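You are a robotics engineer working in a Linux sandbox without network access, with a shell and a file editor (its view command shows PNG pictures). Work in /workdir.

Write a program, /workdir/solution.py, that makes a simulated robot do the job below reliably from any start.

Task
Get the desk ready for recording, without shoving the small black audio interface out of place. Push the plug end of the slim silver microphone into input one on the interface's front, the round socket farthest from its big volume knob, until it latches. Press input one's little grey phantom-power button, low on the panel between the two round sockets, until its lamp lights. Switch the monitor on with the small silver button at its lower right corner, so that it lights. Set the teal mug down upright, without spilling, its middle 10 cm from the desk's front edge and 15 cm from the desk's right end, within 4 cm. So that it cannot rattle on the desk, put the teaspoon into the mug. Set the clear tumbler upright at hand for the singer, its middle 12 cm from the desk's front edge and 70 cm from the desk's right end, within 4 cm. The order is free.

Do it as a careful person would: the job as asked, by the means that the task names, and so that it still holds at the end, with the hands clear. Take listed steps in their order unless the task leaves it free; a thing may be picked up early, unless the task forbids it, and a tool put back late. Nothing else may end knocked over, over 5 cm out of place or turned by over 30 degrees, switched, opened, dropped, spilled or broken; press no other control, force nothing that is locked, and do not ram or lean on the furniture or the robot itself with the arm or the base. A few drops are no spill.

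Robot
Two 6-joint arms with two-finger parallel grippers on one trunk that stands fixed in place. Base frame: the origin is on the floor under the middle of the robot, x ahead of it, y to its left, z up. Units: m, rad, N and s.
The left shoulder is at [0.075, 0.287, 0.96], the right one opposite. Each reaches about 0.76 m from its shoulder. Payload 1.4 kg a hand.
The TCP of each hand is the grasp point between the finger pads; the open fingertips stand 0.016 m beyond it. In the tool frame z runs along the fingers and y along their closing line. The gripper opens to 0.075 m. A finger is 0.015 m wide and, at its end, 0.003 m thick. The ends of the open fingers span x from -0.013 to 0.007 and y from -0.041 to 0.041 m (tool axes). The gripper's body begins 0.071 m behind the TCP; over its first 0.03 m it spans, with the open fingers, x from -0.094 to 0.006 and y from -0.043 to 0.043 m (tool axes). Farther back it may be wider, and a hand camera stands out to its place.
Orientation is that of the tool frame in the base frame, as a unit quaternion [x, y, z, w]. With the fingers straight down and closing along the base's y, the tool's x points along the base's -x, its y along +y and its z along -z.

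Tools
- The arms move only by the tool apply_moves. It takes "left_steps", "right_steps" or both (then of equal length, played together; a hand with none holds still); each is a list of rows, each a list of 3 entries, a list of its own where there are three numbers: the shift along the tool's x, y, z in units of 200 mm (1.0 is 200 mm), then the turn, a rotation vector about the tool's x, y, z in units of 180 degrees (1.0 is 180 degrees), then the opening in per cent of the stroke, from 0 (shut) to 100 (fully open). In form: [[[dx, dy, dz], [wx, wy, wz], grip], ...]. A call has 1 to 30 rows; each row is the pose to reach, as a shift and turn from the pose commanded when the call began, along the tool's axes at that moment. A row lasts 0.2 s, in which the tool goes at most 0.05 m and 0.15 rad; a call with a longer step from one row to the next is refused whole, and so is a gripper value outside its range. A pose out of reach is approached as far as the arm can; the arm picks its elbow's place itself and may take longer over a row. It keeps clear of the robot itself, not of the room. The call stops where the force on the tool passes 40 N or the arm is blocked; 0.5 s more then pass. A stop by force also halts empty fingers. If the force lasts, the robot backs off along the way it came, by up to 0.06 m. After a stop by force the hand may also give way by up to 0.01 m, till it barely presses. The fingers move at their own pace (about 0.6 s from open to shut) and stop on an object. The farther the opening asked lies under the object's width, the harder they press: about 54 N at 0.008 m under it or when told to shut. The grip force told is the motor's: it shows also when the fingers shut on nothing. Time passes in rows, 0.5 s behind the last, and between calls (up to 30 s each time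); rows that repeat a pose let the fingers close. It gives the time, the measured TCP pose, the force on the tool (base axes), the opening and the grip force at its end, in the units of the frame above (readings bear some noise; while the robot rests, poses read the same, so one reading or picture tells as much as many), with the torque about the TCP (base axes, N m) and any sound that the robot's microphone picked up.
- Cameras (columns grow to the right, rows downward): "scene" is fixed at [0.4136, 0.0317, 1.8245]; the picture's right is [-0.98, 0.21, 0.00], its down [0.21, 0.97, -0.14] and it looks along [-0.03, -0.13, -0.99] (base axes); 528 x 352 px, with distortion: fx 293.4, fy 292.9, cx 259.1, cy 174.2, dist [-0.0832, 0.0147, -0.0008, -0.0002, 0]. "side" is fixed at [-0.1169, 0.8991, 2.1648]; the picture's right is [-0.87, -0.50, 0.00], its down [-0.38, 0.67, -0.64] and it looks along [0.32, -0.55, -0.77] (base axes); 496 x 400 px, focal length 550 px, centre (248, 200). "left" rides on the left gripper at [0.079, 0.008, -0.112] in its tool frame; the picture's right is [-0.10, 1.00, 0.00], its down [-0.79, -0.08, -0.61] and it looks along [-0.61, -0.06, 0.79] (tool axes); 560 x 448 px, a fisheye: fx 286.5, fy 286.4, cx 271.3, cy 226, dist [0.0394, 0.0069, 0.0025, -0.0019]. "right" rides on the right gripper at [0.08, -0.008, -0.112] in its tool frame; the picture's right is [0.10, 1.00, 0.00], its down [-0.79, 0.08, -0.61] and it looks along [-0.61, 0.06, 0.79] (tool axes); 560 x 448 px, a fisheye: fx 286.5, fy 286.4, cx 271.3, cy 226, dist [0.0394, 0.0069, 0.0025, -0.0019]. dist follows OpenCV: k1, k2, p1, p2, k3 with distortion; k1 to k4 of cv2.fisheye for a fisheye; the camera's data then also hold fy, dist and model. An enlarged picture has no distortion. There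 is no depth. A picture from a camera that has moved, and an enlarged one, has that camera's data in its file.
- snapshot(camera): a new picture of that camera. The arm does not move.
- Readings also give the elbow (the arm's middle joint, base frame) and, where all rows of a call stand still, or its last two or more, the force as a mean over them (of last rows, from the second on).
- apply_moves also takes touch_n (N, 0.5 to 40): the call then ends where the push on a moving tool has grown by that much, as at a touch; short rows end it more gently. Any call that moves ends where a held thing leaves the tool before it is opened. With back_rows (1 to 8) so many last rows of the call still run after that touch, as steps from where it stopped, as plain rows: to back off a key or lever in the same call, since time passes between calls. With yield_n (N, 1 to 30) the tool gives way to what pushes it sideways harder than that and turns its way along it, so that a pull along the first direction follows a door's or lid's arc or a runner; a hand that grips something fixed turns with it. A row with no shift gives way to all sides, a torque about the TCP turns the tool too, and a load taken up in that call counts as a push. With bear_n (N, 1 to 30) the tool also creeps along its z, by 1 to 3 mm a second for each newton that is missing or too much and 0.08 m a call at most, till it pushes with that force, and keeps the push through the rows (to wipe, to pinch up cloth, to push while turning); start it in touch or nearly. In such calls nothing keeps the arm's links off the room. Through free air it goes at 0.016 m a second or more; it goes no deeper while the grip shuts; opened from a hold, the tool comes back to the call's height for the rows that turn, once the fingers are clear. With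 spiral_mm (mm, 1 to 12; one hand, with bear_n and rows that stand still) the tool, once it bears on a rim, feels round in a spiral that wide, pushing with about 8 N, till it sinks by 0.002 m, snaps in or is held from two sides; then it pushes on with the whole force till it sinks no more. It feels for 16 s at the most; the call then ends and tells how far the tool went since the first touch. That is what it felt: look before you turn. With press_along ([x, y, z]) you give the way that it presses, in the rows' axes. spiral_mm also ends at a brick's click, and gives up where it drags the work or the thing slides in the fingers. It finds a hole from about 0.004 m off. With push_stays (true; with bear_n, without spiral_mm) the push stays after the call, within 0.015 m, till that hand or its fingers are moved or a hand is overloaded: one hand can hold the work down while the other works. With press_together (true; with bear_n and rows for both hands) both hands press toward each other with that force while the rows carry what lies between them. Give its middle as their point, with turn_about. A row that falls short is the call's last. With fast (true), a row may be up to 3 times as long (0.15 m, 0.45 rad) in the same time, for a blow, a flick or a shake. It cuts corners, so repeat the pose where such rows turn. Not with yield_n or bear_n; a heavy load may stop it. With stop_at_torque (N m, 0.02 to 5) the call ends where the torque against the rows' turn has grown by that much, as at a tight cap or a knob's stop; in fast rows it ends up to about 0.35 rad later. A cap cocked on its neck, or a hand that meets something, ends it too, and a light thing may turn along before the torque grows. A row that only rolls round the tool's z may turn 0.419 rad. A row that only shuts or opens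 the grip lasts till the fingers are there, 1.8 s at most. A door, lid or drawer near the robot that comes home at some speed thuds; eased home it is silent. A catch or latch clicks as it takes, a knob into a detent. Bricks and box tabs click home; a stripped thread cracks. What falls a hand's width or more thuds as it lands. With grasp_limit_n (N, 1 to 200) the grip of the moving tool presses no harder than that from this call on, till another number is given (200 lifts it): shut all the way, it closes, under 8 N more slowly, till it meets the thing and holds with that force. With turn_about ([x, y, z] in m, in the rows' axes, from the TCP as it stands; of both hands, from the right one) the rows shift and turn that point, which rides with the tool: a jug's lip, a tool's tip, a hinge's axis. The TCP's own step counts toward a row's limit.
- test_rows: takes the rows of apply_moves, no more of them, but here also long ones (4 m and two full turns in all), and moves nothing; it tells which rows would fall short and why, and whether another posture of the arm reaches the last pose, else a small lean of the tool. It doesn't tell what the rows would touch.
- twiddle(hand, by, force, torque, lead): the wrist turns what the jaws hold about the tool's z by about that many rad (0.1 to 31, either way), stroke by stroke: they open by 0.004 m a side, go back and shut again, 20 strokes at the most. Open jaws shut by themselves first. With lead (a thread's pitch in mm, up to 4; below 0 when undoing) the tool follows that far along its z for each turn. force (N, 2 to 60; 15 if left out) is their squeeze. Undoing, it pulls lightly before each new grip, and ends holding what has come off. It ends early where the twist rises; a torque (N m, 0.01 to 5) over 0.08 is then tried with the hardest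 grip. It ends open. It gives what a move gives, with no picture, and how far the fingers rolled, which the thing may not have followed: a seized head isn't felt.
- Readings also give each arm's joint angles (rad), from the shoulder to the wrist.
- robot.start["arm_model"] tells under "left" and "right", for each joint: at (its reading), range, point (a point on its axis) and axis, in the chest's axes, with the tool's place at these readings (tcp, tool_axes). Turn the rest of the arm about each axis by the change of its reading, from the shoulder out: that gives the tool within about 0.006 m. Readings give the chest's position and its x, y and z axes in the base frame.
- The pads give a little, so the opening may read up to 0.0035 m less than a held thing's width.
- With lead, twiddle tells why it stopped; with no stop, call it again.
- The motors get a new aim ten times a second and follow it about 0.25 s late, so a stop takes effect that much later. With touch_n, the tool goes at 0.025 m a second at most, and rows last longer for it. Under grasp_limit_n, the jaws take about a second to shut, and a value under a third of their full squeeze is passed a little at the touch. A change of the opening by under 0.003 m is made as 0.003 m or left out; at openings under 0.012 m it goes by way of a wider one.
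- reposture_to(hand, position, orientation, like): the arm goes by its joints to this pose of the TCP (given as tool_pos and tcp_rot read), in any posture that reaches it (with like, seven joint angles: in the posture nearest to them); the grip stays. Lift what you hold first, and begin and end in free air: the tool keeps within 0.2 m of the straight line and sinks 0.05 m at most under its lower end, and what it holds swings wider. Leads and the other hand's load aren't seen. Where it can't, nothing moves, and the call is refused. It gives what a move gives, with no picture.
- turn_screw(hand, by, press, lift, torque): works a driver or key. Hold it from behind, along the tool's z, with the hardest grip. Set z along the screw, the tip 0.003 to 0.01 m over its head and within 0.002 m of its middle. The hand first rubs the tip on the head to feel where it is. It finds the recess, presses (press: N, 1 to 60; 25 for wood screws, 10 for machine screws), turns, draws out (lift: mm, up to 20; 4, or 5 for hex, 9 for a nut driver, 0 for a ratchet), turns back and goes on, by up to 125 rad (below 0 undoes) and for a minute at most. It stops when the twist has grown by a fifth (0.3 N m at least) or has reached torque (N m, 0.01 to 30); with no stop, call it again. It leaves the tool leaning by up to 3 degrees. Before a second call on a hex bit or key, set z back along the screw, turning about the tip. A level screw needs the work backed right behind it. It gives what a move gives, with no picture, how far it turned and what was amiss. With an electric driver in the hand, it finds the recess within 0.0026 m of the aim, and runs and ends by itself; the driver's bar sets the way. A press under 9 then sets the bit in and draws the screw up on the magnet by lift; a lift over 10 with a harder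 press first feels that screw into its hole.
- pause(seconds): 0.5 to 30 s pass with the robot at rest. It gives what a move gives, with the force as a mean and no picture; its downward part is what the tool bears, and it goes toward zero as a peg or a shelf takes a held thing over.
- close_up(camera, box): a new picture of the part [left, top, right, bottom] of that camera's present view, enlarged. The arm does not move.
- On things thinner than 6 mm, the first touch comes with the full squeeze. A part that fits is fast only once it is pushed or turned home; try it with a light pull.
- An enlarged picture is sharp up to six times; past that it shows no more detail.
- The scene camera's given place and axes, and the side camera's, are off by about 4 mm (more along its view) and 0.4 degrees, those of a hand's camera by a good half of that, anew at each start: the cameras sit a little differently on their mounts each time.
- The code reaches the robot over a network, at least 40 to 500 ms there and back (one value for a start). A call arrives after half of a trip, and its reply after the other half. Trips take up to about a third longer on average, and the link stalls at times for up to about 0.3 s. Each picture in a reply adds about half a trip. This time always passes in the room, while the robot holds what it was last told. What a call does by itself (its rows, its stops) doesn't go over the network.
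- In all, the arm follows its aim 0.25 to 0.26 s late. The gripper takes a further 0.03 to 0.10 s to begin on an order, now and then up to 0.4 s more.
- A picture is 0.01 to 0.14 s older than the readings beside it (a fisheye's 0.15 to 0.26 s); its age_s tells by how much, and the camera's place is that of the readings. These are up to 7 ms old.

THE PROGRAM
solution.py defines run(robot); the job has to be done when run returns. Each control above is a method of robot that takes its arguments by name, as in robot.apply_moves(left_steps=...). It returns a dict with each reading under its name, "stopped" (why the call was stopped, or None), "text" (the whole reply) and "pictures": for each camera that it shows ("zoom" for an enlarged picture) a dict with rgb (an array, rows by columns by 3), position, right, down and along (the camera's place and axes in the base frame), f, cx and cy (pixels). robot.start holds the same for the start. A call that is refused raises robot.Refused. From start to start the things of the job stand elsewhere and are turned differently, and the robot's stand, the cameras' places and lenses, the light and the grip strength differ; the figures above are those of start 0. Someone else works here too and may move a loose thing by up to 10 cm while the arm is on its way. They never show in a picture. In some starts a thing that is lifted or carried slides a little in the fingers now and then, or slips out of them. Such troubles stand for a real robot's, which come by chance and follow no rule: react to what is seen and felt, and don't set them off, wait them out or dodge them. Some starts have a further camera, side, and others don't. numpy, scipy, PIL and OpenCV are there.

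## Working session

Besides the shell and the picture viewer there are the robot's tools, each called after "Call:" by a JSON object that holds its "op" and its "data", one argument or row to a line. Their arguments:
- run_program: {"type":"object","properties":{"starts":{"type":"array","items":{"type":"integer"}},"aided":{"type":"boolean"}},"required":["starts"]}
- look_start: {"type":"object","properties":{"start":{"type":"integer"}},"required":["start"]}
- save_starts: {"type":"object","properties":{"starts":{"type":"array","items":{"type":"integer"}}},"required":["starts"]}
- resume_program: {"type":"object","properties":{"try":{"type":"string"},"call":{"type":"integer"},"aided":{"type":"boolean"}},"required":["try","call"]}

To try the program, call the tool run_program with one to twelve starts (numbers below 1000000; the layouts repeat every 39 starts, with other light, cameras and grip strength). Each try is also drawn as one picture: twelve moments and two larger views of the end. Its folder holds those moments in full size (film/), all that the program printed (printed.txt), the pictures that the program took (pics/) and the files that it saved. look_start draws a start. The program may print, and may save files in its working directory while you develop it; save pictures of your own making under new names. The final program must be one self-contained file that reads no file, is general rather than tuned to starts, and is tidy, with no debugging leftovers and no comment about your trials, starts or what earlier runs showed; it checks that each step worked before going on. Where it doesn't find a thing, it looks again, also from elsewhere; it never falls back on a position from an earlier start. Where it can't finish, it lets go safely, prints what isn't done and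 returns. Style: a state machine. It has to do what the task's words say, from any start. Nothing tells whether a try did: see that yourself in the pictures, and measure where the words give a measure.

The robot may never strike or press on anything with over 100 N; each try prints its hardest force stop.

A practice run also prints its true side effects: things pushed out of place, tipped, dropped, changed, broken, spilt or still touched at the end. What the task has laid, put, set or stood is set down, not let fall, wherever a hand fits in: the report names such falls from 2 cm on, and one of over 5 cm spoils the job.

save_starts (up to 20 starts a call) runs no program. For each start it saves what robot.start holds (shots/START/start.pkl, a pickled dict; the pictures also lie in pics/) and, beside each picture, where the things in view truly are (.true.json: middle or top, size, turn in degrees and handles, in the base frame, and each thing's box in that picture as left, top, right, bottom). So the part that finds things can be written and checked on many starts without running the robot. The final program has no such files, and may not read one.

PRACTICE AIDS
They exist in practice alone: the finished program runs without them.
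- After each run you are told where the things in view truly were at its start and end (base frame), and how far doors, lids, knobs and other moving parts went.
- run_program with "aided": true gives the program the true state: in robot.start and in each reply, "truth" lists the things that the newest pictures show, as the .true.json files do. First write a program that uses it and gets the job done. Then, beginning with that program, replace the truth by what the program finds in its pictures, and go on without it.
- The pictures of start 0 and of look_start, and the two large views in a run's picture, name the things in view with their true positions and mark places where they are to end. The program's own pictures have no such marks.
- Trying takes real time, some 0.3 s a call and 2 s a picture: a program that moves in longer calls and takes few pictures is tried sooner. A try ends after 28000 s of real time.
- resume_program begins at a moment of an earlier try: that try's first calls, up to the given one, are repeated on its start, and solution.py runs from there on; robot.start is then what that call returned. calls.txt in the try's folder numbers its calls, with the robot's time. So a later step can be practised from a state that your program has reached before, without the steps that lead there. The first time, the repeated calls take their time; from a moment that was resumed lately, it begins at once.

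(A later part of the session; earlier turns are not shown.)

```bash
cd /workdir; cat src/20_arm.py
```

```text
# ---------------------------------------------------------------- arms

JOINTS = [0, 1, 3, 4, 5, 6]
STIFFNESS = np.array([80.0, 80.0, 80.0, 10.0, 10.0, 10.0])       # N m / rad
FRICTION_LAG = np.array([3.0, 13.0, 8.0, 6.0, 6.0, 4.0]) * 1e-3  # rad a sliding joint trails by
LEAST_BEND, STRETCHED_BEND = 0.58, 0.2            # of the elbow; near straight, its friction reads as a large force
LEEWAY_STEP, MOST_LEEWAY = 0.008, 0.024           # by which plans may cut into the margins kept for errors
STROKE = 0.075
ROW_TIME = 0.2
TRAVEL_HEIGHT = DESK_HEIGHT + 0.15                # over all that stands on the desk's front part
TIP = np.array([0.0, 0.0, 0.016])                 # middle of the shut fingers' ends, in tool axes

# Points on the outside of one finger (y from its inner face) and of the rest of the hand, in tool axes.
BLADE = np.array([[5, 3, 16], [-5, 3, 16], [5, 5, 3], [-16, 5, 3], [5, 8, -9], [-28, 8, -9], [5, 15, -33],
                  [-22, 15, -33], [-50, 10, -33], [5, 30, -65], [-30, 30, -65], [-70, 10, -50], [-94, 10, -65]]) / 1000
HOUSING = np.array([[x, side * y, z] for side in (-1, 1) for x, y, z in (
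    (10, 43, -75), (-44, 43, -75), (-97, 43, -75), (10, 15, -75), (-97, 15, -75), (-98, 20, -120),
    (30, 8, -130), (55, 8, -130), (78, 20, -130), (90, 20, -115), (104, 20, -133),
    (-14, 20, -160), (-76, 20, -160), (-5, 40, -210), (-105, 40, -200), (-44, 62, -200))]) / 1000
BODY_MARGIN = np.interp(HOUSING[:, 2], (-0.2, -0.11, -0.075), (0.014, 0.017, 0.034))


class Setback(Exception):
    """A step did not work out; the state machine decides what comes next."""


class NoWay(Setback):
    """No plan was found within the present margins."""


class OutOfSight(Setback):
    """A picture does not show what was sought in it."""

    def __init__(self, thing):
        super().__init__(f"{thing.name} is not in sight")
        self.thing = thing


def hand_shape(opening):
    finger = BLADE + [0, opening / 2, 0]
    return np.vstack([finger, finger * [1, -1, 1], HOUSING])


class Chain:
    """Forward and inverse kinematics of one arm."""

    def __init__(self, model, chest):
        self.rest = np.array(model["at"])[JOINTS]
        self.low, self.high = np.array(model["range"])[JOINTS].T
        self.low[2] = max(self.low[2], LEAST_BEND)
        self.points = chest(np.array(model["point"])[JOINTS])
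        self.axes = unit(np.array(model["axis"])[JOINTS]) @ chest.R.T
        self.tool = chest @ Pose(model["tcp"], squared_up(np.array(model["tool_axes"]).T))
        self.base = self.points[0]

    def links(self, q):
        """The tool's pose, and a point on and the direction of each joint's axis."""
        R, t, points, axes = np.eye(3), np.zeros(3), [], []
        for point, axis, angle in zip(self.points, self.axes, q - self.rest):
            points.append(R @ point + t)
            axes.append(R @ axis)
            R = R @ turn(axis * angle)
            t = points[-1] - R @ point
        return Pose(t, R) @ self.tool, np.array(points), np.array(axes)

    def forward(self, q):
        return self.links(q)[0]

    def give(self, q, force, at):
        """How far the joints' aims must lead for the tool to push with force at a point."""
        _, points, axes = self.links(q)
        return np.cross(axes, at - points) @ force / STIFFNESS

    def nearest(self, pose, seed=None, margin=0.0, lever=0.2):
        """The joint angles that come nearest to a pose, and by how much they miss it; lever (m) weighs the turn."""
        if seed is None:
            swing = (bearing(pose.p - self.base) - bearing(self.tool.p - self.base)) * self.axes[0, 2]
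            seed = np.array([self.rest[0] + swing, 0.6, 1.5, 0.5, 1.57, 0.0])
        low, high = self.low + margin, self.high - margin
        q = np.clip(seed, low, high)
        for _ in range(40):
            tool, points, axes = self.links(q)
            miss = np.r_[pose.p - tool.p, lever * turn_of(pose.R @ tool.R.T)]
            jac = np.vstack([np.cross(axes, tool.p - points).T, lever * axes.T])
            for _ in range(2):
                step = np.linalg.solve(jac.T @ jac + 1e-5 * np.eye(6), jac.T @ miss)
                jac[:, ((q <= low) & (step < 0)) | ((q >= high) & (step > 0))] = 0
            if np.abs(step).max() < 2e-5:
                break
            q = np.clip(q + step * min(1.0, 0.4 / np.abs(step).max()), low, high)
        return q, np.linalg.norm(miss)

    def solve(self, pose, seed=None, margin=0.0):
        """Joint angles for a pose, or None where the arm cannot take it."""
        q, miss = self.nearest(pose, seed, margin)
        return q if miss < 0.001 else None


class Arm:
    """One arm. It keeps track of the commanded pose, which the soft joints trail."""

    def __init__(self, rig, side):
        self.rig, self.side = rig, side
        self.sign = 1.0 if side == "left" else -1.0
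        start = rig.reply
        chest = Pose(start["chest position"], squared_up(np.array(start["chest axes"]).T))
        self.chain = Chain(start["arm_model"][side], chest)
        self.aim = self.pose
        self.opening = self.width
        self.sliding = np.zeros(6)          # the way each joint last slid
        self.free_lead = np.zeros(6)        # the joints' lead when the hand last hung free
        self.way_in = np.zeros(6)           # how far each joint goes in a run-up
        self.pressing = False
        self.mount = self.pose.inverse() @ Picture(start["pictures"][side]).pose
        self.rest_pose = Pose([0.0, self.sign * 0.62, 1.0], tool_turn(self.sign * 120 * DEGREE, 0))

    def reading(self, name):
        return self.rig.reply[f"{self.side}_{name}"]

    @property
    def pose(self):
        return Pose(self.reading("tool_pos"), Rotation.from_quat(self.reading("tcp_rot")).as_matrix())

    @property
    def width(self):
        return float(self.reading("gripper_width"))

    @property
    def holds(self):
        """Whether the fingers were told to shut and have something between them."""
        return self.opening == 0 and self.width > 0.0009

    @property
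    def joints(self):
        read = np.array(self.reading("joint angles"))[JOINTS]
        solved = self.chain.solve(self.pose, read)
        return read if solved is None or np.abs(solved - read).max() > 0.02 else solved

    def outward(self, point):
        """The direction from the shoulder to a point, as an angle."""
        return bearing(point - self.chain.base)

    def meets_body(self, pose, leeway):
        """Whether the hand would come too near the shoulder, or the slab that bears both arms."""
        x, y, z = (pose(HOUSING) - self.chain.base).T
        shoulder = x ** 2 + y ** 2 + np.maximum(z - 0.06, 0) ** 2 < 0.08 ** 2
        beyond = np.array([x - 0.10 + leeway, self.sign * y - 0.13, z + 0.059])
        return bool(np.any(shoulder | (np.linalg.norm(np.maximum(beyond, 0), axis=0) < BODY_MARGIN)))

    def reaches(self, *poses, strictly=False):
        """Whether the arm can take all these poses with some room left in every joint."""
        q, leeway = None, min(self.rig.leeway, 0.0) if strictly else self.rig.leeway
        for pose in poses:
            q = None if self.meets_body(pose, leeway) else self.chain.solve(pose, q, margin=0.075 - 3 * leeway)
            if q is None:
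                return False
        return True

    def solve(self, pose, seed=None):
        q = self.chain.solve(pose, self.joints if seed is None else seed)
        if q is None:
            q = self.chain.solve(pose)
        if q is None:
            raise Setback(f"the {self.side} arm cannot reach {np.round(pose.p, 2)}")
        return q

    def aimed_joints(self):
        return self.chain.nearest(self.aim, self.joints)[0]

    def lead(self):
        """How far the joints' aims lie ahead of the joints."""
        return self.aimed_joints() - self.joints

    def hanging_lead(self):
        """The present lead, which must not come from touching something unawares."""
        lead = self.lead()
        if not self.pressing and np.any(np.abs(lead) > FRICTION_LAG + 0.045):
            raise Setback(f"the {self.side} hand has run into something")
        return lead

    def within_range(self, q):
        """The pose of the joint angles nearest to these that the arm can take."""
        return self.chain.forward(np.clip(q, self.chain.low + 0.003, self.chain.high - 0.003))

    def play(self, poses, **options):
        """Command one pose a row."""
        before = self.joints
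        for first in range(0, len(poses), 30):
            chunk = poses[first:first + 30]
            back = self.aim.inverse()
            grip = float(np.clip(100 * self.opening / STROKE, 0, 100))
            rows = [[(step.p / 0.2).tolist(), (turn_of(step.R) / np.pi).tolist(), grip]
                    for step in (back @ pose for pose in chunk)]
            reply = self.rig.call("apply_moves", **{f"{self.side}_steps": rows}, **options)
            short = re.search(r"out of reach.*?row (\d+)", reply["text"])
            self.aim = chunk[int(short[1]) - 1 if short else -1]
            if reply["stopped"]:
                for arm in self.rig.arms.values():
                    arm.aim, arm.pressing = arm.pose, False
            if short:
                self.rig.leeway = max(self.rig.leeway - LEEWAY_STEP, -LEEWAY_STEP)
            if reply["stopped"] or short:
                self.sliding = np.zeros(6)
                raise Setback(f"the {self.side} arm stopped early: {reply['stopped'] or 'out of reach'}")
        moved = self.joints - before
        self.sliding = np.where(np.abs(moved) > 0.003, np.sign(moved), self.sliding)

    def glide(self, *path, speed=0.15, spin=0.55, rest=0):
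        """Straight lines from the commanded pose through these, easing in and out."""
        bend = min(self.joints[2], self.chain.nearest(path[-1], self.joints)[0][2])
        path, speed = [self.aim, *path], speed * np.clip(bend / LEAST_BEND, 0.4, 1.0) ** 2
        times = [max(d / speed, a / spin) for d, a in (u.gap(v) for u, v in zip(path, path[1:]))]
        clock = np.r_[0.0, np.cumsum(np.maximum(times, 1e-6))]
        ramp = 2 if clock[-1] > 3 * ROW_TIME else 0
        pace = np.convolve(np.ones(int(np.ceil(clock[-1] / ROW_TIME))), np.ones(ramp + 1))
        poses = []
        for place in np.interp(np.cumsum(pace) / pace.sum() * clock[-1], clock, np.arange(len(path))):
            i = min(int(place), len(path) - 2)
            poses.append(path[i].toward(path[i + 1], place - i))
        self.play(poses + poses[-1:] * rest)

    def joint_path(self, start, end):
        count = int(np.abs(end - start).max() / 0.08) + 1
        return [self.within_range(start + (end - start) * (i + 1) / count) for i in range(count)]

    def aim_joints(self, q, **pace):
        self.glide(*self.joint_path(self.aimed_joints(), q), **pace)

    def column(self, q, rise):
        """Joint angles on the way straight up; the wrist gives where it cannot keep its turn."""
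        start, way = self.chain.forward(q), [q]
        for height in np.linspace(0, rise, int(rise / 0.02) + 2)[1:]:
            way.append(self.chain.nearest(start.shifted(height * EZ), way[-1], margin=0.01, lever=0.04)[0])
        return way

    def travel(self, goal, load=np.zeros((0, 3)), speed=0.22):
        """Straight up, across above the things on the desk, and straight down; load is points in tool axes."""
        shape = np.vstack([hand_shape(self.opening), load])
        ends = self.aimed_joints(), self.solve(goal, self.chain.nearest(goal)[0])
        rises = [TRAVEL_HEIGHT - self.chain.forward(q)(shape)[:, 2].min() for q in ends]
        for extra in np.arange(0, 0.13, 0.03):
            up, down = (self.column(q, max(rise + extra, 0)) for q, rise in zip(ends, rises))
            across = self.joint_path(up[-1], down[-1])
            if all(pose(shape)[:, 2].min() > TRAVEL_HEIGHT - 0.01 and not self.meets_body(pose, self.rig.leeway)
                   for pose in across):
                break
        if rises[0] + extra > 0:
            self.glide(*map(self.chain.forward, up), speed=min(speed, 0.15))
        self.glide(*across, speed=speed)
        self.glide(*map(self.chain.forward, down[::-1]), speed=min(speed, 0.15), rest=1)

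    def follow(self, path, **pace):
        """Take the hand itself along a path: the present lead, which bears any load, is kept."""
        q, lead, aims = self.joints, self.hanging_lead(), []
        for pose in path:
            q = self.solve(pose, q)
            aims.append(self.within_range(q + lead))
        self.glide(*aims, **pace)

    def step_to(self, pose, speed=0.05, lead=None, brisk=False):
        """A short, exact move: the lead is kept, but for the friction of the joints that turn round."""
        q = self.joints
        target = self.solve(pose, q)
        way = np.where(np.abs(target - q) > 0.002, np.sign(target - q), self.sliding)
        lead = (self.hanging_lead() if lead is None else lead) + (way - self.sliding) * FRICTION_LAG
        if brisk:
            self.play([self.within_range(q + share * (target - q) + lead) for share in (0.5, 0.85, 1, 1)])
        else:
            self.glide(self.within_range(q + lead), self.within_range(target + lead), speed=speed, spin=0.4, rest=1)
        self.sliding = way

    def run_up(self, pose):
        """Come to a pose with all joints sliding, so that friction errs alike each time."""
        aim = self.solve(pose) + self.free_lead
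        self.glide(self.within_range(aim - self.way_in), speed=0.06, rest=1)
        self.play([self.within_range(aim - self.way_in * max(1 - row / 7, 0)) for row in range(1, 9)])
        self.sliding = np.sign(self.way_in)

    def miss(self, pose, point, way):
        """How far a point of the tool lies from its place at a pose, sideways to a direction."""
        off = self.pose(point) - pose(point)
        return off - way * (off @ way)

    def line_up(self, pose, way, point, tolerance):
        """Run up to a pose in free air, from which the hand is to go on along a way, till a point of it is in line."""
        q = self.solve(pose)
        onward = self.solve(pose.shifted(0.01 * way), q) - q
        self.way_in = np.where(onward < 0, -1, 1) * np.maximum(np.abs(onward), 0.012 + 2 * FRICTION_LAG)
        self.free_lead = self.hanging_lead()
        for gain in (1.0, 0.7, 0.6, 0.5, 0.5, 0.5):
            self.run_up(pose)
            self.free_lead += gain * (self.hanging_lead() - self.free_lead)
            note("  line", (self.pose(point) - pose(point)) * 1e3)
            if np.linalg.norm(self.miss(pose, point, way)) < tolerance:
                break

    def poise(self):
        """Note the lead that the hand needs while it touches nothing."""
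        self.free_lead = self.lead()

    def lean(self, force, at, pose=None, speed=0.04):
        """Aim the joints past a pose, or past where they are, so that the tool pushes with force at a point."""
        q = self.joints if pose is None else self.solve(pose)
        self.pressing = bool(np.any(force))
        self.aim_joints(q + self.free_lead + self.chain.give(self.joints, force, at), speed=speed, spin=0.25, rest=2)

    def relax(self):
        self.lean(np.zeros(3), self.pose.p)

    def draw_back(self, pose, **pace):
        """Stop pushing, after a run-up, and go straight to a pose in free air."""
        self.pressing, self.sliding = False, np.sign(self.way_in)
        self.step_to(pose, lead=self.free_lead, **pace)

    def touch_down(self, depth, step=0.003):
        """Sink until the hand stays behind its command, as it does on something solid."""
        start, height = self.aim, self.pose.p[2]
        self.poise()
        for sunk in np.arange(step, depth + step, step):
            self.glide(start.shifted(-sunk * EZ), speed=0.03, rest=1)
            if self.pose.p[2] - (height - sunk) > 0.004:
                return
        raise Setback(f"the {self.side} hand felt nothing under it")

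    @contextmanager
    def stretched(self):
        """Let the elbow go nearly straight for a while."""
        self.chain.low[2] = STRETCHED_BEND
        try:
            yield
        finally:
            self.chain.low[2] = LEAST_BEND

    def grip(self, opening, **options):
        self.opening = opening
        self.play([self.aim] * 2, **options)

    def park(self):
        """Wait beside the desk, out of the cameras' way, with the commanded pose known anew."""
        if self.aim.gap(self.rest_pose)[0] > 0.001:
            self.opening = max(self.opening, 0.02)
            self.travel(self.rest_pose)
            self.settle_at(self.rest_pose)

    def settle_at(self, pose):
        orientation = Rotation.from_matrix(pose.R).as_quat()
        self.rig.call("reposture_to", hand=self.side, position=pose.p.tolist(), orientation=orientation.tolist())
        self.aim = pose


class Rig:
    """The robot: its last readings, what it has heard, both arms and the cameras."""

    def __init__(self, robot):
        self.robot, self.reply, self.heard, self.leeway = robot, robot.start, "", 0.0
        self.scene_error = np.zeros(3)      # of the scene camera's stated place, as the hands find it
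        self.left, self.right = Arm(self, "left"), Arm(self, "right")
        self.arms = {"left": self.left, "right": self.right}

    def call(self, name, **arguments):
        try:
            reply = getattr(self.robot, name)(**arguments)
        except self.robot.Refused as refusal:
            raise Setback(f"{name} was refused: {refusal}") from None
        if "left_tool_pos" in reply:
            self.reply = reply
        self.heard += f"{reply.get('heard', '')} "
        return reply

    def lens(self, camera):
        """A camera as it stands now, for working out where things will show."""
        lens = Picture(self.robot.start["pictures"][camera])
        if camera in self.arms:
            lens.pose = self.arms[camera].pose @ self.arms[camera].mount
        elif camera == "scene":
            lens.pose = lens.pose.shifted(self.scene_error)
        return lens

    def _picture(self, camera, data):
        return Picture(data, self.lens(camera).pose.p)

    def snapshot(self, camera):
        return self._picture(camera, self.call("snapshot", camera=camera)["pictures"][camera])

    def close_up(self, camera, points, radius=0.0):
        """An enlarged picture that takes in these points and so much room around them."""
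        lens = self.lens(camera)
        around = np.vstack([lens.pose.R.T[:2], -lens.pose.R.T[:2]]) * radius
        pixels = lens.pixel(np.reshape(points, (-1, 1, 3)) + around).reshape(-1, 2)
        low, high = np.maximum(pixels.min(0), 0), np.minimum(pixels.max(0), lens.size)
        if np.any(high - low < 8):
            raise Setback(f"the {camera} camera does not cover {np.round(np.mean(np.atleast_2d(points), 0), 2)}")
        box = [int(v) for v in np.r_[np.floor(low), np.ceil(high)]]
        return self._picture(camera, self.call("close_up", camera=camera, box=box)["pictures"]["zoom"])
```

```bash
cd /workdir; ls runs | grep 069; for s in 333 344 337; do echo == $s; grep -E " (aim|plug|hold|touch|push|!)" runs/069_start$s/notes.txt | cut -c1-150 | head -80; done
```

```text
069_start332
069_start333
069_start335
069_start336
069_start337
069_start338
069_start339
069_start340
069_start341
069_start342
069_start343
069_start344
== 333
#35 t46 touch [-0.723 0.356 -0.921] [7.3 3.6 1.7]
#73 t97 touch [ 0.287 -0.658 -1.372] [5.4 1.3 4.1]
#172 t238 touch [ 8.2 1.8 11. ]
#174 t243 hold [1.8 5.1 3.7] <box [0.5, -0.054, 0.762] y-84.0 t90>
#185 t262   ! click  ['stroke', 'press', 'press_phantom', 'switch_phantom_on']
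#188 t266 == plug_in
#201 t286 plug [-9. 18.7 25.9] [ 5. -2. -4.] 0.871 <box [0.499, -0.056, 0.751] y-85.0 t90>
#203 t288 plug [ 2.7 0.3 21. ] [ 0. -0. -0.] 0.943 <box [0.499, -0.056, 0.751] y-85.0 t90>
#206 t292 plug [0.2 0.2 4.1] [-0. -0. 1.] 0.932 <box [0.499, -0.056, 0.751] y-85.0 t90>
#208 t296   aim [-0.5 0.1] [-0.9 -1.6 -2.5]
#210 t297 plug [-1.3 -1.9 -2.7] [ 0. 0. -0.] 0.898 <box [0.499, -0.056, 0.751] y-85.0 t90>
#212 t299 plug [-4.8 -0.2 1.1] [0. 0. 0.] 0.938 <box [0.499, -0.056, 0.751] y-85.0 t90>
#214 t302   aim [-0.5 0.1] [-1.2 0.1 -3.1]
#216 t304 plug [ 1.5 1.6 -2.7] [-0. -1. 0.] 0.916 <box [0.499, -0.056, 0.751] y-85.0 t90>
#218 t306 plug [-4.6 -2.2 3.8] [-0. 1. 0.] 0.912 <box [0.499, -0.056, 0.751] y-85.0 t90>
#220 t309   aim [-0.2 0. ] [ 0.2 0.2 -2.8]
#222 t311 plug [ 1.7 2.3 -2.8] [ 0. -1. 0.] 0.91 <box [0.499, -0.056, 0.751] y-85.0 t90>
#224 t313 plug [-3. -1.4 3.8] [1. 0. 0.] 0.925 <box [0.499, -0.056, 0.751] y-85.0 t90>
#226 t316   aim [-0.8 0. ] [ 0.7 -0.2 -2.9]
#228 t318 plug [ 1.7 0.6 -2.6] [ 0. -0. -0.] 0.91 <box [0.499, -0.056, 0.751] y-85.0 t90>
#230 t319 plug [-1.7 0.  3. ] [-0. 0. -0.] 0.9 <box [0.499, -0.056, 0.751] y-85.0 t90>
#232 t323   aim [-0.5 0.5] [-1.3 -0.3 -2.4]
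#234 t325 plug [ 0.4 1.1 -2.7] [ 0. -0. -0.] 0.916 <box [0.499, -0.056, 0.751] y-85.0 t90>
#236 t326 plug [-3.4 -1.2 4. ] [0. 0. 0.] 0.906 <box [0.499, -0.056, 0.751] y-85.0 t90>
#238 t330   aim [-0.5 -0.4] [-0.3 -0.5 -2.3]
#240 t332 plug [ 1.4 0.5 -2.5] [ 0. -0. 0.] 0.916 <box [0.499, -0.056, 0.751] y-85.0 t90>
#242 t333 plug [-1.5 0.5 2.7] [-1. -0. 0.] 0.919 <box [0.499, -0.056, 0.751] y-85.0 t90>
#244 t337   aim [-0.5 0.1] [ 0.1 -0.5 -2.4]
#246 t338 plug [ 3.  0.7 -2.5] [ 0. -0. -0.] 0.934 <box [0.499, -0.056, 0.751] y-85.0 t90>
#248 t340 plug [-2.3 -0.9 4.7] [0. 0. 0.] 0.9 <box [0.499, -0.056, 0.751] y-85.0 t90>
#250 t344   aim [-0.5 0.1] [ 0.1 -0.4 -2.5]
#252 t345 plug [ 0.8 0.9 -2.6] [-0. -0. -0.] 0.898 <box [0.499, -0.056, 0.751] y-85.0 t90>
#254 t347 plug [-4.5 -0.9 2.6] [1. 0. 0.] 0.919 <box [0.499, -0.056, 0.751] y-85.0 t90>
#256 t351   aim [-0.2 0. ] [-1.118 -0.615 -1.338]
#258 t352 plug [ 1.5 1.7 -2.6] [ 0. -1. -0.] 0.916 <box [0.499, -0.056, 0.751] y-85.0 t90>
#260 t354 plug [-3.8 -0.9 4.4] [0. 0. 0.] 0.919 <box [0.499, -0.056, 0.751] y-85.0 t90>
#262 t358   aim [-0.8 0. ] [ 0.3 -0.3 -2.1]
#264 t359 plug [ 1.9 1. -2.6] [ 0. -1. -0.] 0.922 <box [0.499, -0.056, 0.751] y-85.0 t90>
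#266 t361 plug [-2.4 -1.6 4.6] [-0. 0. 0.] 0.919 <box [0.499, -0.056, 0.751] y-85.0 t90>
#268 t364   aim [-0.5 0.5] [ 0.2 -0.6 -2.1]
#270 t366 plug [ 1.2 0.5 -2.6] [-0. -0. -0.] 0.904 <box [0.499, -0.056, 0.751] y-85.0 t90>
#272 t368 plug [-3.8 -0.2 2.9] [ 0. -0. 0.] 0.912 <box [0.499, -0.056, 0.751] y-85.0 t90>
#274 t371   aim [-0.5 -0.4] [ 1.8 0.1 -2.8]
#276 t375   aim [-0.5 0.1] [-0.2 -0.4 -2.7]
#278 t376 plug [ 0.2 0.4 -2.6] [ 0. -1. -0.] 0.898 <box [0.499, -0.056, 0.751] y-85.0 t90>
#280 t378 plug [-4. -0.9 4.4] [-0. 0. 0.] 0.938 <box [0.499, -0.056, 0.751] y-85.0 t90>
#282 t382   aim [-0.5 0.1] [-0.7 -0.7 -2.9]
#284 t383 plug [-0.6 0.2 -5.5] [ 0. -1. 0.] 0.922 <box [0.499, -0.056, 0.751] y-85.0 t90>
#285 t385 push 4
#286 t385 plug [-0.6 0.2 -8.7] [-0. -0. 0.] 0.904 <box [0.499, -0.056, 0.751] y-85.0 t90>
#287 t387   ! snap  ['glide', 'aim_joints', 'lean', 'push']
#287 t387 push 5
#343 t477   ! click  ['stroke', 'press', 'switch_monitor_on', 'switch_monitor_on']
== 344
#32 t47 touch [-0.3 0.9 4.8] [-5.5 15.5 -1.5]
#69 t102 touch [0.199 0.201 0.435] [-1.6 6.2 0.6]
#169 t252 touch [ 9.1 2.2 14.3]
#171 t257 hold [6.7 5.5 6.9] <box [0.5, -0.054, 0.762] y-84.0 t90>
#186 t284   ! click  ['stroke', 'press', 'press_phantom', 'switch_phantom_on']
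#189 t287 == plug_in
#202 t308 plug [-26.9  8.5 28.8] [10. 2. 1.] 0.904 <box [0.501, -0.055, 0.762] y-84.0 t90>
#204 t311 plug [-0.4 -1.6 21.4] [ 1. 0. -0.] 0.929 <box [0.5, -0.055, 0.762] y-84.0 t90>
#209 t318 plug [0.4 0. 4.8] [-0. 0. 0.] 0.929 <box [0.5, -0.055, 0.762] y-85.0 t90>
#211 t321   aim [-0.5 0.1] [-0.1 -0.1 -2.7]
#213 t323 plug [ 0.1 0.4 -2.4] [0. 0. 0.] 0.894 <box [0.501, -0.055, 0.762] y-84.0 t90>
#215 t325 plug [-4.2 0.7 0.2] [ 0. -0. 0.] 0.903 <box [0.501, -0.055, 0.762] y-84.0 t90>
#217 t328   aim [-0.5 0.1] [ 0.5 -0.4 -3. ]
#219 t330 plug [ 1.7 0.6 -2.5] [ 0. -0. 0.] 0.887 <box [0.501, -0.055, 0.762] y-84.0 t90>
#221 t331 plug [-3.  0.8 1.8] [ 0. -0. 1.] 0.91 <box [0.501, -0.055, 0.762] y-84.0 t90>
#223 t335   aim [-0.2 0. ] [-0.3 -0.1 -2.4]
#225 t336 plug [ 0.6 0.9 -2.4] [ 0. -0. 0.] 0.894 <box [0.501, -0.055, 0.762] y-84.0 t90>
#227 t338 plug [-3.1 -0.4 1.6] [ 0. -0. 1.] 0.91 <box [0.501, -0.055, 0.762] y-84.0 t90>
#229 t342   aim [-0.8 0. ] [-0.8 -1.2 -2.6]
#231 t344 plug [ 1.  0.4 -2.4] [ 0. -0. -0.] 0.887 <box [0.501, -0.055, 0.762] y-84.0 t90>
#233 t346 plug [-4. -0.1 1.8] [ 0. -0. 0.] 0.904 <box [0.501, -0.055, 0.762] y-84.0 t90>
#235 t349   aim [-0.5 0.5] [-0.6 -0.1 -2.3]
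#237 t351 plug [ 1.1 1.5 -2.5] [ 0. -0. -0.] 0.887 <box [0.501, -0.055, 0.762] y-84.0 t90>
#239 t352 plug [-4.3 -0.7 1.9] [0. 0. 0.] 0.91 <box [0.501, -0.055, 0.762] y-85.0 t90>
#241 t356   aim [-0.5 -0.4] [-0. -0.3 -1.8]
#243 t358 plug [ 1.7 1.6 -2.5] [-0. -0. -0.] 0.881 <box [0.501, -0.055, 0.762] y-85.0 t90>
#245 t360 plug [-5.7 -1.1 1.4] [ 1. -0. 0.] 0.891 <box [0.501, -0.055, 0.762] y-85.0 t90>
#247 t363   aim [-0.5 0.1] [-0.5 -1.1 -3.5]
#249 t365 plug [ 1.  0.5 -2.4] [0. 0. 0.] 0.875 <box [0.501, -0.055, 0.762] y-85.0 t90>
#251 t367 plug [-5.4 -0.1 1.2] [ 0. -0. 0.] 0.91 <box [0.501, -0.056, 0.762] y-85.0 t90>
#253 t370   aim [-0.5 0.1] [ 0.3 -0.5 -1.7]
#255 t372 plug [ 1.8 1.5 -2.5] [-0. -0. 0.] 0.887 <box [0.501, -0.056, 0.762] y-85.0 t90>
#257 t374 plug [-3.1 0.3 1.9] [ 0. -0. 0.] 0.897 <box [0.501, -0.056, 0.762] y-85.0 t90>
#259 t377   aim [-0.2 0. ] [-0.4 -0.5 -2.5]
#261 t379 plug [ 2.2 1.1 -2.5] [-0. -0. 0.] 0.887 <box [0.501, -0.056, 0.762] y-85.0 t90>
#263 t380 plug [-3.9 0.7 2.3] [ 0. -0. 0.] 0.897 <box [0.501, -0.056, 0.762] y-85.0 t90>
#265 t384   aim [-0.8 0. ] [ 0.9 -1. -2.8]
#267 t386 plug [ 2.7 0.4 -2.5] [ 0. -0. 0.] 0.869 <box [0.501, -0.056, 0.762] y-85.0 t90>
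#269 t388 plug [-4. -0.9 2.8] [0. 0. 0.] 0.91 <box [0.501, -0.056, 0.762] y-85.0 t90>
#271 t391   aim [-0.5 0.5] [-0.8 -1. -2.1]
#273 t393 plug [-0.2 0.6 -2.4] [-0. 0. 0.] 0.881 <box [0.501, -0.056, 0.762] y-85.0 t90>
#275 t394 plug [-3.  0.4 1.7] [ 0. -0. 0.] 0.897 <box [0.501, -0.056, 0.762] y-85.0 t90>
#277 t398   aim [-0.5 -0.4] [ 0.4 0.1 -1.7]
#279 t400 plug [ 2.7 1.6 -2.5] [ 0. -0. 0.] 0.887 <box [0.501, -0.056, 0.762] y-85.0 t90>
#281 t402 plug [-4.4 -0.2 1.7] [ 0. -0. 1.] 0.896 <box [0.501, -0.056, 0.762] y-85.0 t90>
#283 t405   aim [-0.5 0.1] [ 1.1 -0.6 -2.4]
#285 t407 plug [ 2.1 1.1 -2.5] [ 0. -0. 0.] 0.875 <box [0.501, -0.056, 0.762] y-85.0 t90>
#287 t408 plug [-3.9 0.4 2.6] [ 0. -0. 0.] 0.904 <box [0.501, -0.056, 0.762] y-85.0 t90>
#289 t412   aim [-0.5 0.1] [-0.9 -0.7 -2.7]
#291 t414 plug [ 1.3 0.9 -2.5] [-0. -0. -0.] 0.875 <box [0.501, -0.056, 0.762] y-85.0 t90>
#293 t415 plug [-4.8 -1.  2.7] [ 1. -0. 1.] 0.897 <box [0.501, -0.056, 0.762] y-85.0 t90>
#295 t419   aim [-0.2 0. ] [ 0.2 -0.1 -1.9]
#297 t420 plug [ 2.1 1.7 -2.5] [-0. -0. 0.] 0.894 <box [0.501, -0.057, 0.762] y-85.0 t90>
#299 t422 plug [-3.4 -0.2 1.8] [ 1. -0. 0.] 0.897 <box [0.501, -0.057, 0.762] y-85.0 t90>
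#301 t426   aim [-0.8 0. ] [ 0.3 0.6 -3.2]
#303 t428 plug [ 1.4 0.7 -2.5] [-0. -0. -0.] 0.881 <box [0.501, -0.057, 0.762] y-85.0 t90>
#305 t429 plug [-3.  0.3 1.5] [ 0. -0. 0.] 0.891 <box [0.501, -0.057, 0.762] y-85.0 t90>
#307 t433   aim [-0.5 0.5] [ 0.3 -0.7 -2.7]
#309 t434 plug [ 1.9 1.6 -2.4] [-0. -0. -0.] 0.881 <box [0.501, -0.057, 0.762] y-85.0 t90>
#311 t436 plug [-4.1 -0.5 2.5] [ 0. -0. 0.] 0.903 <box [0.501, -0.057, 0.762] y-85.0 t90>
#313 t440   aim [-0.5 -0.4] [ 0.4 -0.7 -3.1]
#315 t441 plug [ 1.6 0. -2.5] [ 0. 0. -0.] 0.881 <box [0.501, -0.057, 0.762] y-85.0 t90>
#317 t443 plug [-3.6 0.3 1. ] [ 0. -0. 1.] 0.891 <box [0.501, -0.057, 0.762] y-85.0 t90>
#329 t461 SETBACK the plug does not find the socket
#335 t469 == plug_in
#347 t490 plug [-25.8  9.1 27.2] [10. 2. 2.] 0.868 <box [0.501, -0.058, 0.762] y-85.0 t90>
#349 t493 plug [-2.7 -3.1 21.1] [ 1. -0. 0.] 0.903 <box [0.501, -0.058, 0.762] y-85.0 t90>
#352 t497 plug [-1.1 -1.7 7. ] [-0. 1. -0.] 0.904 <box [0.501, -0.058, 0.762] y-85.0 t90>
#354 t500   aim [-0.5 0.1] [-0.5 -0.8 -2.8]
#356 t502 plug [-0.4 0.2 -7.3] [-0. -0. 0.] 0.894 <box [0.501, -0.058, 0.762] y-85.0 t90>
#357 t504   ! snap  ['glide', 'aim_joints', 'lean', 'push']
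#357 t504 push 4
#410 t586   ! click  ['glide', 'aim_joints', 'lean', 'press']
== 337
#34 t50 touch [ 1. -2.2 -0. ] [5.5 6.8 1.8]
#103 t155 touch [ 6.3 1. 15.6]
#105 t160 hold [-0.3 8.5 5.9] <box [0.6, -0.104, 0.762] y-84.0 t90>
#122 t192   ! click  ['stroke', 'press', 'press_phantom', 'switch_phantom_on']
#125 t196 == plug_in
#138 t219 plug [-20.9 21.4 30.7] [ 9. -1. -2.] 0.964 <box [0.6, -0.105, 0.762] y-84.0 t90>
#140 t222 plug [ 1.1 -0.6 21. ] [ 0. 0. -0.] 0.897 <box [0.6, -0.105, 0.762] y-84.0 t90>
#145 t229 plug [-0.9 0.2 6.1] [-0. -0. 0.] 0.935 <box [0.6, -0.105, 0.762] y-84.0 t90>
#147 t233   aim [-0.5 0.1] [-0.4 0.2 -2.9]
#149 t235 plug [-0.7 -0.7 -2.8] [ 0. 0. -0.] 0.919 <box [0.6, -0.105, 0.762] y-84.0 t90>
#151 t237 plug [-6.2 -4.5 1.8] [1. 0. 1.] 0.955 <box [0.6, -0.105, 0.762] y-84.0 t90>
#153 t241   aim [-0.5 0.1] [-0.8 -0.1 -3.4]
#155 t242 plug [ 1.4 0.8 -2.6] [-0. -0. -0.] 0.931 <box [0.6, -0.105, 0.762] y-84.0 t90>
#157 t244 plug [-4.3 -3.2 1.5] [0. 1. 0.] 0.916 <box [0.6, -0.105, 0.762] y-84.0 t90>
#159 t248   aim [-0.2 0. ] [-0.5 -1.2 -3.1]
#161 t250 plug [ 2.2 0.7 -2.9] [-0. -0. -0.] 0.931 <box [0.6, -0.105, 0.762] y-84.0 t90>
#163 t252 plug [-6.3 -3.7 3.3] [1. 0. 1.] 0.89 <box [0.6, -0.105, 0.762] y-84.0 t90>
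#165 t256   aim [-0.8 0. ] [ 2.6 0.2 -3.5]
#167 t259   aim [-0.5 0.5] [-1.3 -0.4 -3.7]
#169 t261 plug [ 0.9 -0.4 -2.6] [ 0. 0. -0.] 0.925 <box [0.6, -0.105, 0.762] y-85.0 t90>
#171 t263 plug [-4.7 -3.5 0.3] [0. 0. 0.] 0.923 <box [0.6, -0.105, 0.762] y-85.0 t90>
#173 t267   aim [-0.5 -0.4] [ 0.4 0.6 -3.7]
#175 t269 plug [ 2.2 1.1 -2.4] [-0. -0. -0.] 0.919 <box [0.601, -0.105, 0.762] y-84.0 t90>
#177 t272 plug [-7.4 -4.7 3.7] [1. 0. 1.] 0.917 <box [0.6, -0.105, 0.762] y-85.0 t90>
#179 t275   aim [-0.5 0.1] [ 1.7 -0. -3.9]
#181 t279   aim [-0.5 0.1] [-1. -1.4 -4.8]
#183 t281 plug [-0.5 0.3 -7.8] [-1. -0. 0.] 0.913 <box [0.6, -0.105, 0.762] y-85.0 t90>
#184 t283   ! snap  ['glide', 'aim_joints', 'lean', 'push']
#184 t283 push 4
#238 t382   ! click  ['stroke', 'press', 'switch_monitor_on', 'switch_monitor_on']
```

```bash
cd /workdir; cat dev/r1.py; cat dev/logger.py; cat dev/main.py; cat tools/mk.sh; cat src/80_job.py src/90_run.py
```

```text
def main(robot):
    old=pickle.load(open('/workdir/runs/062_start238/log.pkl','rb'))
    now=robot.start; robot.start=old[0][2]
    job=Job(robot); job.rig.reply=now
    for s in (job.set_mug,job.switch_phantom_on,job.plug_in,job.set_tumbler,job.switch_monitor_on): job.tries[s]=99
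    job.run()


import pickle,inspect,traceback,time as _time
_L=None; _NOTES=[]
class _Logged:
    def __init__(s,robot): s._r=robot; s.start=robot.start; s.Refused=robot.Refused; s.log=[('start',{},robot.start)]; s.T={}; s.T.update(truth(robot.start)); s.t=0
    def __getattr__(s,name):
        f=getattr(s._r,name)
        def g(**k):
            try: r=f(**k)
            except s.Refused as e: note('REFUSED',name,str(e)[:200]); s.log.append((name,k,{'refused':str(e)})); raise
            st=[fr.function for fr in inspect.stack(0)[1:9]]
            q=dict(r); q['by']=st; s.T.update(truth(r)); s.t=r.get('time',s.t)
            if name not in('close_up','snapshot'): q.pop('pictures',None)
            s.log.append((name,k,q))
            if r.get('heard') or r.get('stopped'): note('  !',r.get('heard',''),r.get('stopped') or '',st[2:6])
            return r
        return g
def truth(r): return {t['name']:t for t in r.get('truth',[])}
np.set_printoptions(precision=3, suppress=True, linewidth=200)
D=np.radians
def true_pose(T,th):
    if th is MUG:
        t=T['mug']; h=heading(D(t['yaw'])); return Pose(np.r_[(np.array(t['centre'])-0.019*h)[:2],0.823],turn(EZ*D(t['yaw'])))
    if th is TUMBLER: return Pose(np.r_[T['tumbler']['centre'][:2],0.82],np.eye(3))
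    if th is SPOON: return Pose(T['teaspoon']['centre'],turn(EZ*D(T['teaspoon']['yaw'])))
    if th is MIC: return Pose(T['condenser microphone']['centre'],np.eye(3))
    t=T['audio interface']; return Pose(t['centre'],turn(EZ*D(t['yaw']+90)))
_N={'mug':'mug','tum':'tumbler','spoon':'teaspoon','mic':'condenser microphone','box':'audio interface'}
def tr(n):
    t=_L.T.get(_N.get(n,n)) if _L else None
    return t and f"<{n} {t.get('centre')} y{t.get('yaw')} t{t.get('tilt')}>"
def _fmt(a):
    if isinstance(a,Picture): return ''
    if isinstance(a,Thing): return a.name[4:]
    if isinstance(a,Pose): return f"{a.p.round(3)}y{np.degrees(bearing(a.R[:,0])):.0f}"
    if isinstance(a,np.ndarray): return str(a.round(1) if np.abs(a).max()>1.5 else a.round(4)).replace('  ',' ')
    if isinstance(a,float): return f"{a:.3g}"
    return str(a)
def note(*a):
    if _L is None: return
    if isinstance(a[0],str) and a[0]=='survey' and a[3] is not None:
        try: Q=true_pose(_L.T,a[2]); a=a+('err',(a[3].p-Q.p)[:2]*1e3,round(np.degrees(wrap(bearing(a[3].R[:,0])-bearing(Q.R[:,0])))))
        except KeyError: pass
    if isinstance(a[0],str) and a[0]=='corner' and 'desk front' in _L.T: X,Y,_=_L.T['desk front']['top']; a=a+('err',(a[2].p[:2]-[X-0.13,Y-0.67])*1e3)
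    _NOTES.append(f"#{len(_L.log)-1} t{_L.t:.0f} "+' '.join(map(_fmt,a)))
def run(robot):
    global _L
    _L=_Logged(robot); t0=_time.time()
    try: main(_L)
    except Exception: _NOTES.append(traceback.format_exc()); print(_NOTES[-1][-300:])
    finally:
        note('end real',_time.time()-t0,'cpu',_time.process_time())
        pickle.dump(_L.log,open('log.pkl','wb')); open('notes.txt','w').write('\n'.join(_NOTES)+'\n')
def begin(robot,things=None):
    rig=Rig(robot); desk=Desk()
    for a in rig.arms.values(): a.settle_at(a.pose)
    for a in rig.arms.values(): a.park(); calibrate(rig,a)
    survey(desk,things or (INTERFACE,MUG,TUMBLER,SPOON,MIC),fixed_views(rig))
    if 'desk front' in robot.T: X,Y,_=robot.T['desk front']['top']; note('corner err',(desk.corner.p[:2]-[X-0.13,Y-0.67])*1e3,desk.corner)
    return rig,desk
def main(robot): Job(robot).run()
#!/bin/bash
# mk.sh dev/eN.py : builds an exploration solution.py
cd /workdir; cat src/[1-8]*.py dev/logger.py "$@" > solution.py; python3 -m py_compile solution.py


# ---------------------------------------------------------------- the job

MOST_TRIES = 8                                    # at any one part of the job
MOST_SETBACKS = 30


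class Job:
    """The state machine. Each state is a method that gives the next state; a Setback leads to recover."""

    def __init__(self, robot):
        self.rig, self.desk = Rig(robot), Desk()
        self.tries = Counter()
        self.missing = []
        self.phantom_on = self.monitor_on = False

    def run(self):
        state, setbacks = self.prepare, 0
        while state is not None:
            note("==", state.__name__)
            try:
                state = state()
            except Setback as setback:
                if isinstance(setback, NoWay) and self.rig.leeway < MOST_LEEWAY:
                    self.rig.leeway += LEEWAY_STEP
                    continue
                if isinstance(setback, OutOfSight):
                    self.desk.places.pop(setback.thing, None)
                print(f"{state.__name__}: {setback}")
                note("SETBACK", setback)
                setbacks += 1
                state = self.recover if setbacks < MOST_SETBACKS else self.finish

    def parts(self):
        """The parts of the job that are not done: the state that does each, and what is wanting."""
        desk = self.desk
        return [(state, wanting) for state, done, wanting in (
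            (self.put_spoon_in_mug, desk.spoon_in_mug(), "the teaspoon is not in the mug"),
            (self.set_mug, desk.at_goal(MUG), "the mug is not in its place"),
            (self.switch_phantom_on, self.phantom_on, "phantom power is not switched on"),
            (self.plug_in, desk.plugged(), "the microphone is not plugged in"),
            (self.set_tumbler, desk.at_goal(TUMBLER), "the tumbler is not in its place"),
            (self.switch_monitor_on, self.monitor_on, "the monitor is not switched on")) if not done]

    def clear_away(self):
        """Take both hands off the desk. Where one is in the other's way, it gets a second turn."""
        for arm in self.rig.arms.values():
            with suppress(Setback):
                if arm.pressing:
                    arm.relax()
                    arm.glide(arm.aim.shifted(0.04 * EZ), speed=0.06)
        with suppress(Setback):
            self.rig.left.park()
        for arm in (self.rig.right, self.rig.left):
            arm.park()

    def survey_by_hand(self, things):
        if things and self.tries[self.search] < MOST_TRIES:
            self.tries[self.search] += 1
            self.clear_away()
            survey(self.desk, things, hand_views(self.rig))

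    def make_room(self, possible, why):
        found = plan_making_room(self.rig, self.desk, possible)
        if found is None:
            raise NoWay(why)
        self.clear_away()
        move_vessel(self.rig, self.desk, *found)

    def microphone_ready(self):
        return slot_is_up(self.desk) and ready_to_plug(self.desk, self.rig.left, self.desk.place(MIC))

    # The states that look and decide.

    def prepare(self):
        for arm in self.rig.arms.values():
            arm.settle_at(arm.pose)
        for arm in self.rig.arms.values():
            arm.park()
            calibrate(self.rig, arm)
        return self.look

    def look(self):
        """With the hands out of the way, find the interface and everything that is still loose."""
        desk = self.desk
        self.clear_away()
        realign(self.rig, desk)
        things = [INTERFACE, MUG, TUMBLER] + [SPOON] * (not desk.spoon_in_mug()) + [MIC] * (not desk.plugged())
        self.missing = survey(desk, things, fixed_views(self.rig))
        if desk.spoon_in_mug() and (MUG in self.missing or flat_distance(desk.place(SPOON).p, desk.place(MUG).p) > 0.04):
            self.missing.append(SPOON)
        return self.search if self.missing else self.choose

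    def look_past_hand(self):
        """Find the microphone anew while the right hand stays on the interface's lid."""
        self.rig.left.park()
        realign(self.rig, self.desk)
        return self.look if survey(self.desk, [MIC, TUMBLER], fixed_views(self.rig)) else self.choose

    def search(self):
        """Look with the hands' cameras for what the fixed ones do not show."""
        rig, desk = self.rig, self.desk
        self.survey_by_hand([thing for thing in self.missing if thing is not SPOON])
        if SPOON in self.missing and not (MUG in desk.places and look_into_mug(rig, desk)):
            self.survey_by_hand([SPOON])
        self.clear_away()
        if desk.corner is None:
            raise Setback("the desk's edges are not in sight")
        return self.choose

    def choose(self):
        for state, _ in self.parts():
            if self.tries[state] < MOST_TRIES:
                if self.rig.right.pressing and state not in (self.switch_phantom_on, self.plug_in):
                    return self.look
                self.tries[state] += 1
                return state
        return self.finish

    def recover(self):
        for arm in self.rig.arms.values():
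            if arm.holds:
                let_go(arm)
        self.tries[self.recover] += self.rig.right.pressing
        steadied = self.rig.right.pressing and not self.desk.plugged() and self.tries[self.recover] % 4
        return self.look_past_hand if steadied else self.look

    # The states that do the parts of the job.

    def put_spoon_in_mug(self):
        rig, desk = self.rig, self.desk
        plan = plan_dipping(rig, desk)
        if plan:
            dip_spoon(rig, desk, plan)
            return self.check_spoon
        plan = not dipping_grip(desk, rig.right, desk.place(SPOON)) and plan_turning(rig, desk)
        if plan:
            turn_spoon(rig, desk, plan)
        else:
            self.make_room(lambda then: plan_dipping(rig, then) or plan_turning(rig, then),
                           "the hands cannot get at the teaspoon")
        return self.look

    def check_spoon(self):
        if not look_into_mug(self.rig, self.desk):
            raise Setback("the teaspoon is not seen in the mug")
        return self.look

    def set_vessel(self, vessel):
        rig, desk = self.rig, self.desk
        plan = plan_move(rig, desk, vessel, desk.goal(vessel))
        if plan:
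            move_vessel(rig, desk, vessel, plan)
        else:
            self.make_room(lambda then: plan_move(rig, then, vessel, desk.goal(vessel)),
                           f"there is no way to take {vessel.name} to its place")

    def set_mug(self):
        self.set_vessel(MUG)
        return self.check_spoon if self.desk.spoon_in_mug() else self.look

    def set_tumbler(self):
        self.set_vessel(TUMBLER)
        return self.look

    def fetch_microphone(self):
        """Bring the microphone to where the left hand can take it straight to the socket."""
        rig, desk = self.rig, self.desk
        plan = plan_shifting(rig, desk)
        if plan is None:
            self.make_room(lambda then: plan_shifting(rig, then) or (
                slot_is_up(desk) and ready_to_plug(then, rig.left, then.place(MIC))),
                           "the hands cannot get at the microphone")
            return self.look
        if plan[0] is rig.right:
            self.clear_away()
        shift_microphone(rig, desk, plan)
        return self.look_past_hand if rig.right.pressing else self.look

    def switch_phantom_on(self):
        """Press the button while the microphone is not yet in the hand's way. Each click switches it over."""
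        rig, desk = self.rig, self.desk
        if self.tries[self.switch_phantom_on] < 4 and not desk.plugged() and not self.microphone_ready():
            return self.fetch_microphone
        plan = plan_phantom(desk, rig.left)
        if plan is None:
            self.make_room(lambda then: plan_phantom(then, rig.left), "the hand cannot get at the phantom-power button")
            return self.look
        if not rig.right.pressing:
            steady_interface(rig, desk)
        rig.heard = ""
        try:
            press_phantom(rig, desk, plan)
        finally:
            self.phantom_on = rig.heard.count("click") % 2 == 1
        return self.choose

    def plug_in(self):
        if not self.microphone_ready():
            return self.fetch_microphone
        if not self.rig.right.pressing:
            steady_interface(self.rig, self.desk)
        plug_microphone(self.rig, self.desk)
        return self.look

    def switch_monitor_on(self):
        self.monitor_on = switch_monitor_on(self.rig, self.desk)
        return self.look

    def finish(self):
        for arm in self.rig.arms.values():
            with suppress(Setback):
                if arm.holds:
                    let_go(arm)
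        with suppress(Setback):
            self.clear_away()
        wanting = [text for _, text in self.parts()]
        print("Not done: " + "; ".join(wanting) + "." if wanting else "The desk is ready for recording.")
        return None


def run(robot):
    Job(robot).run()
```

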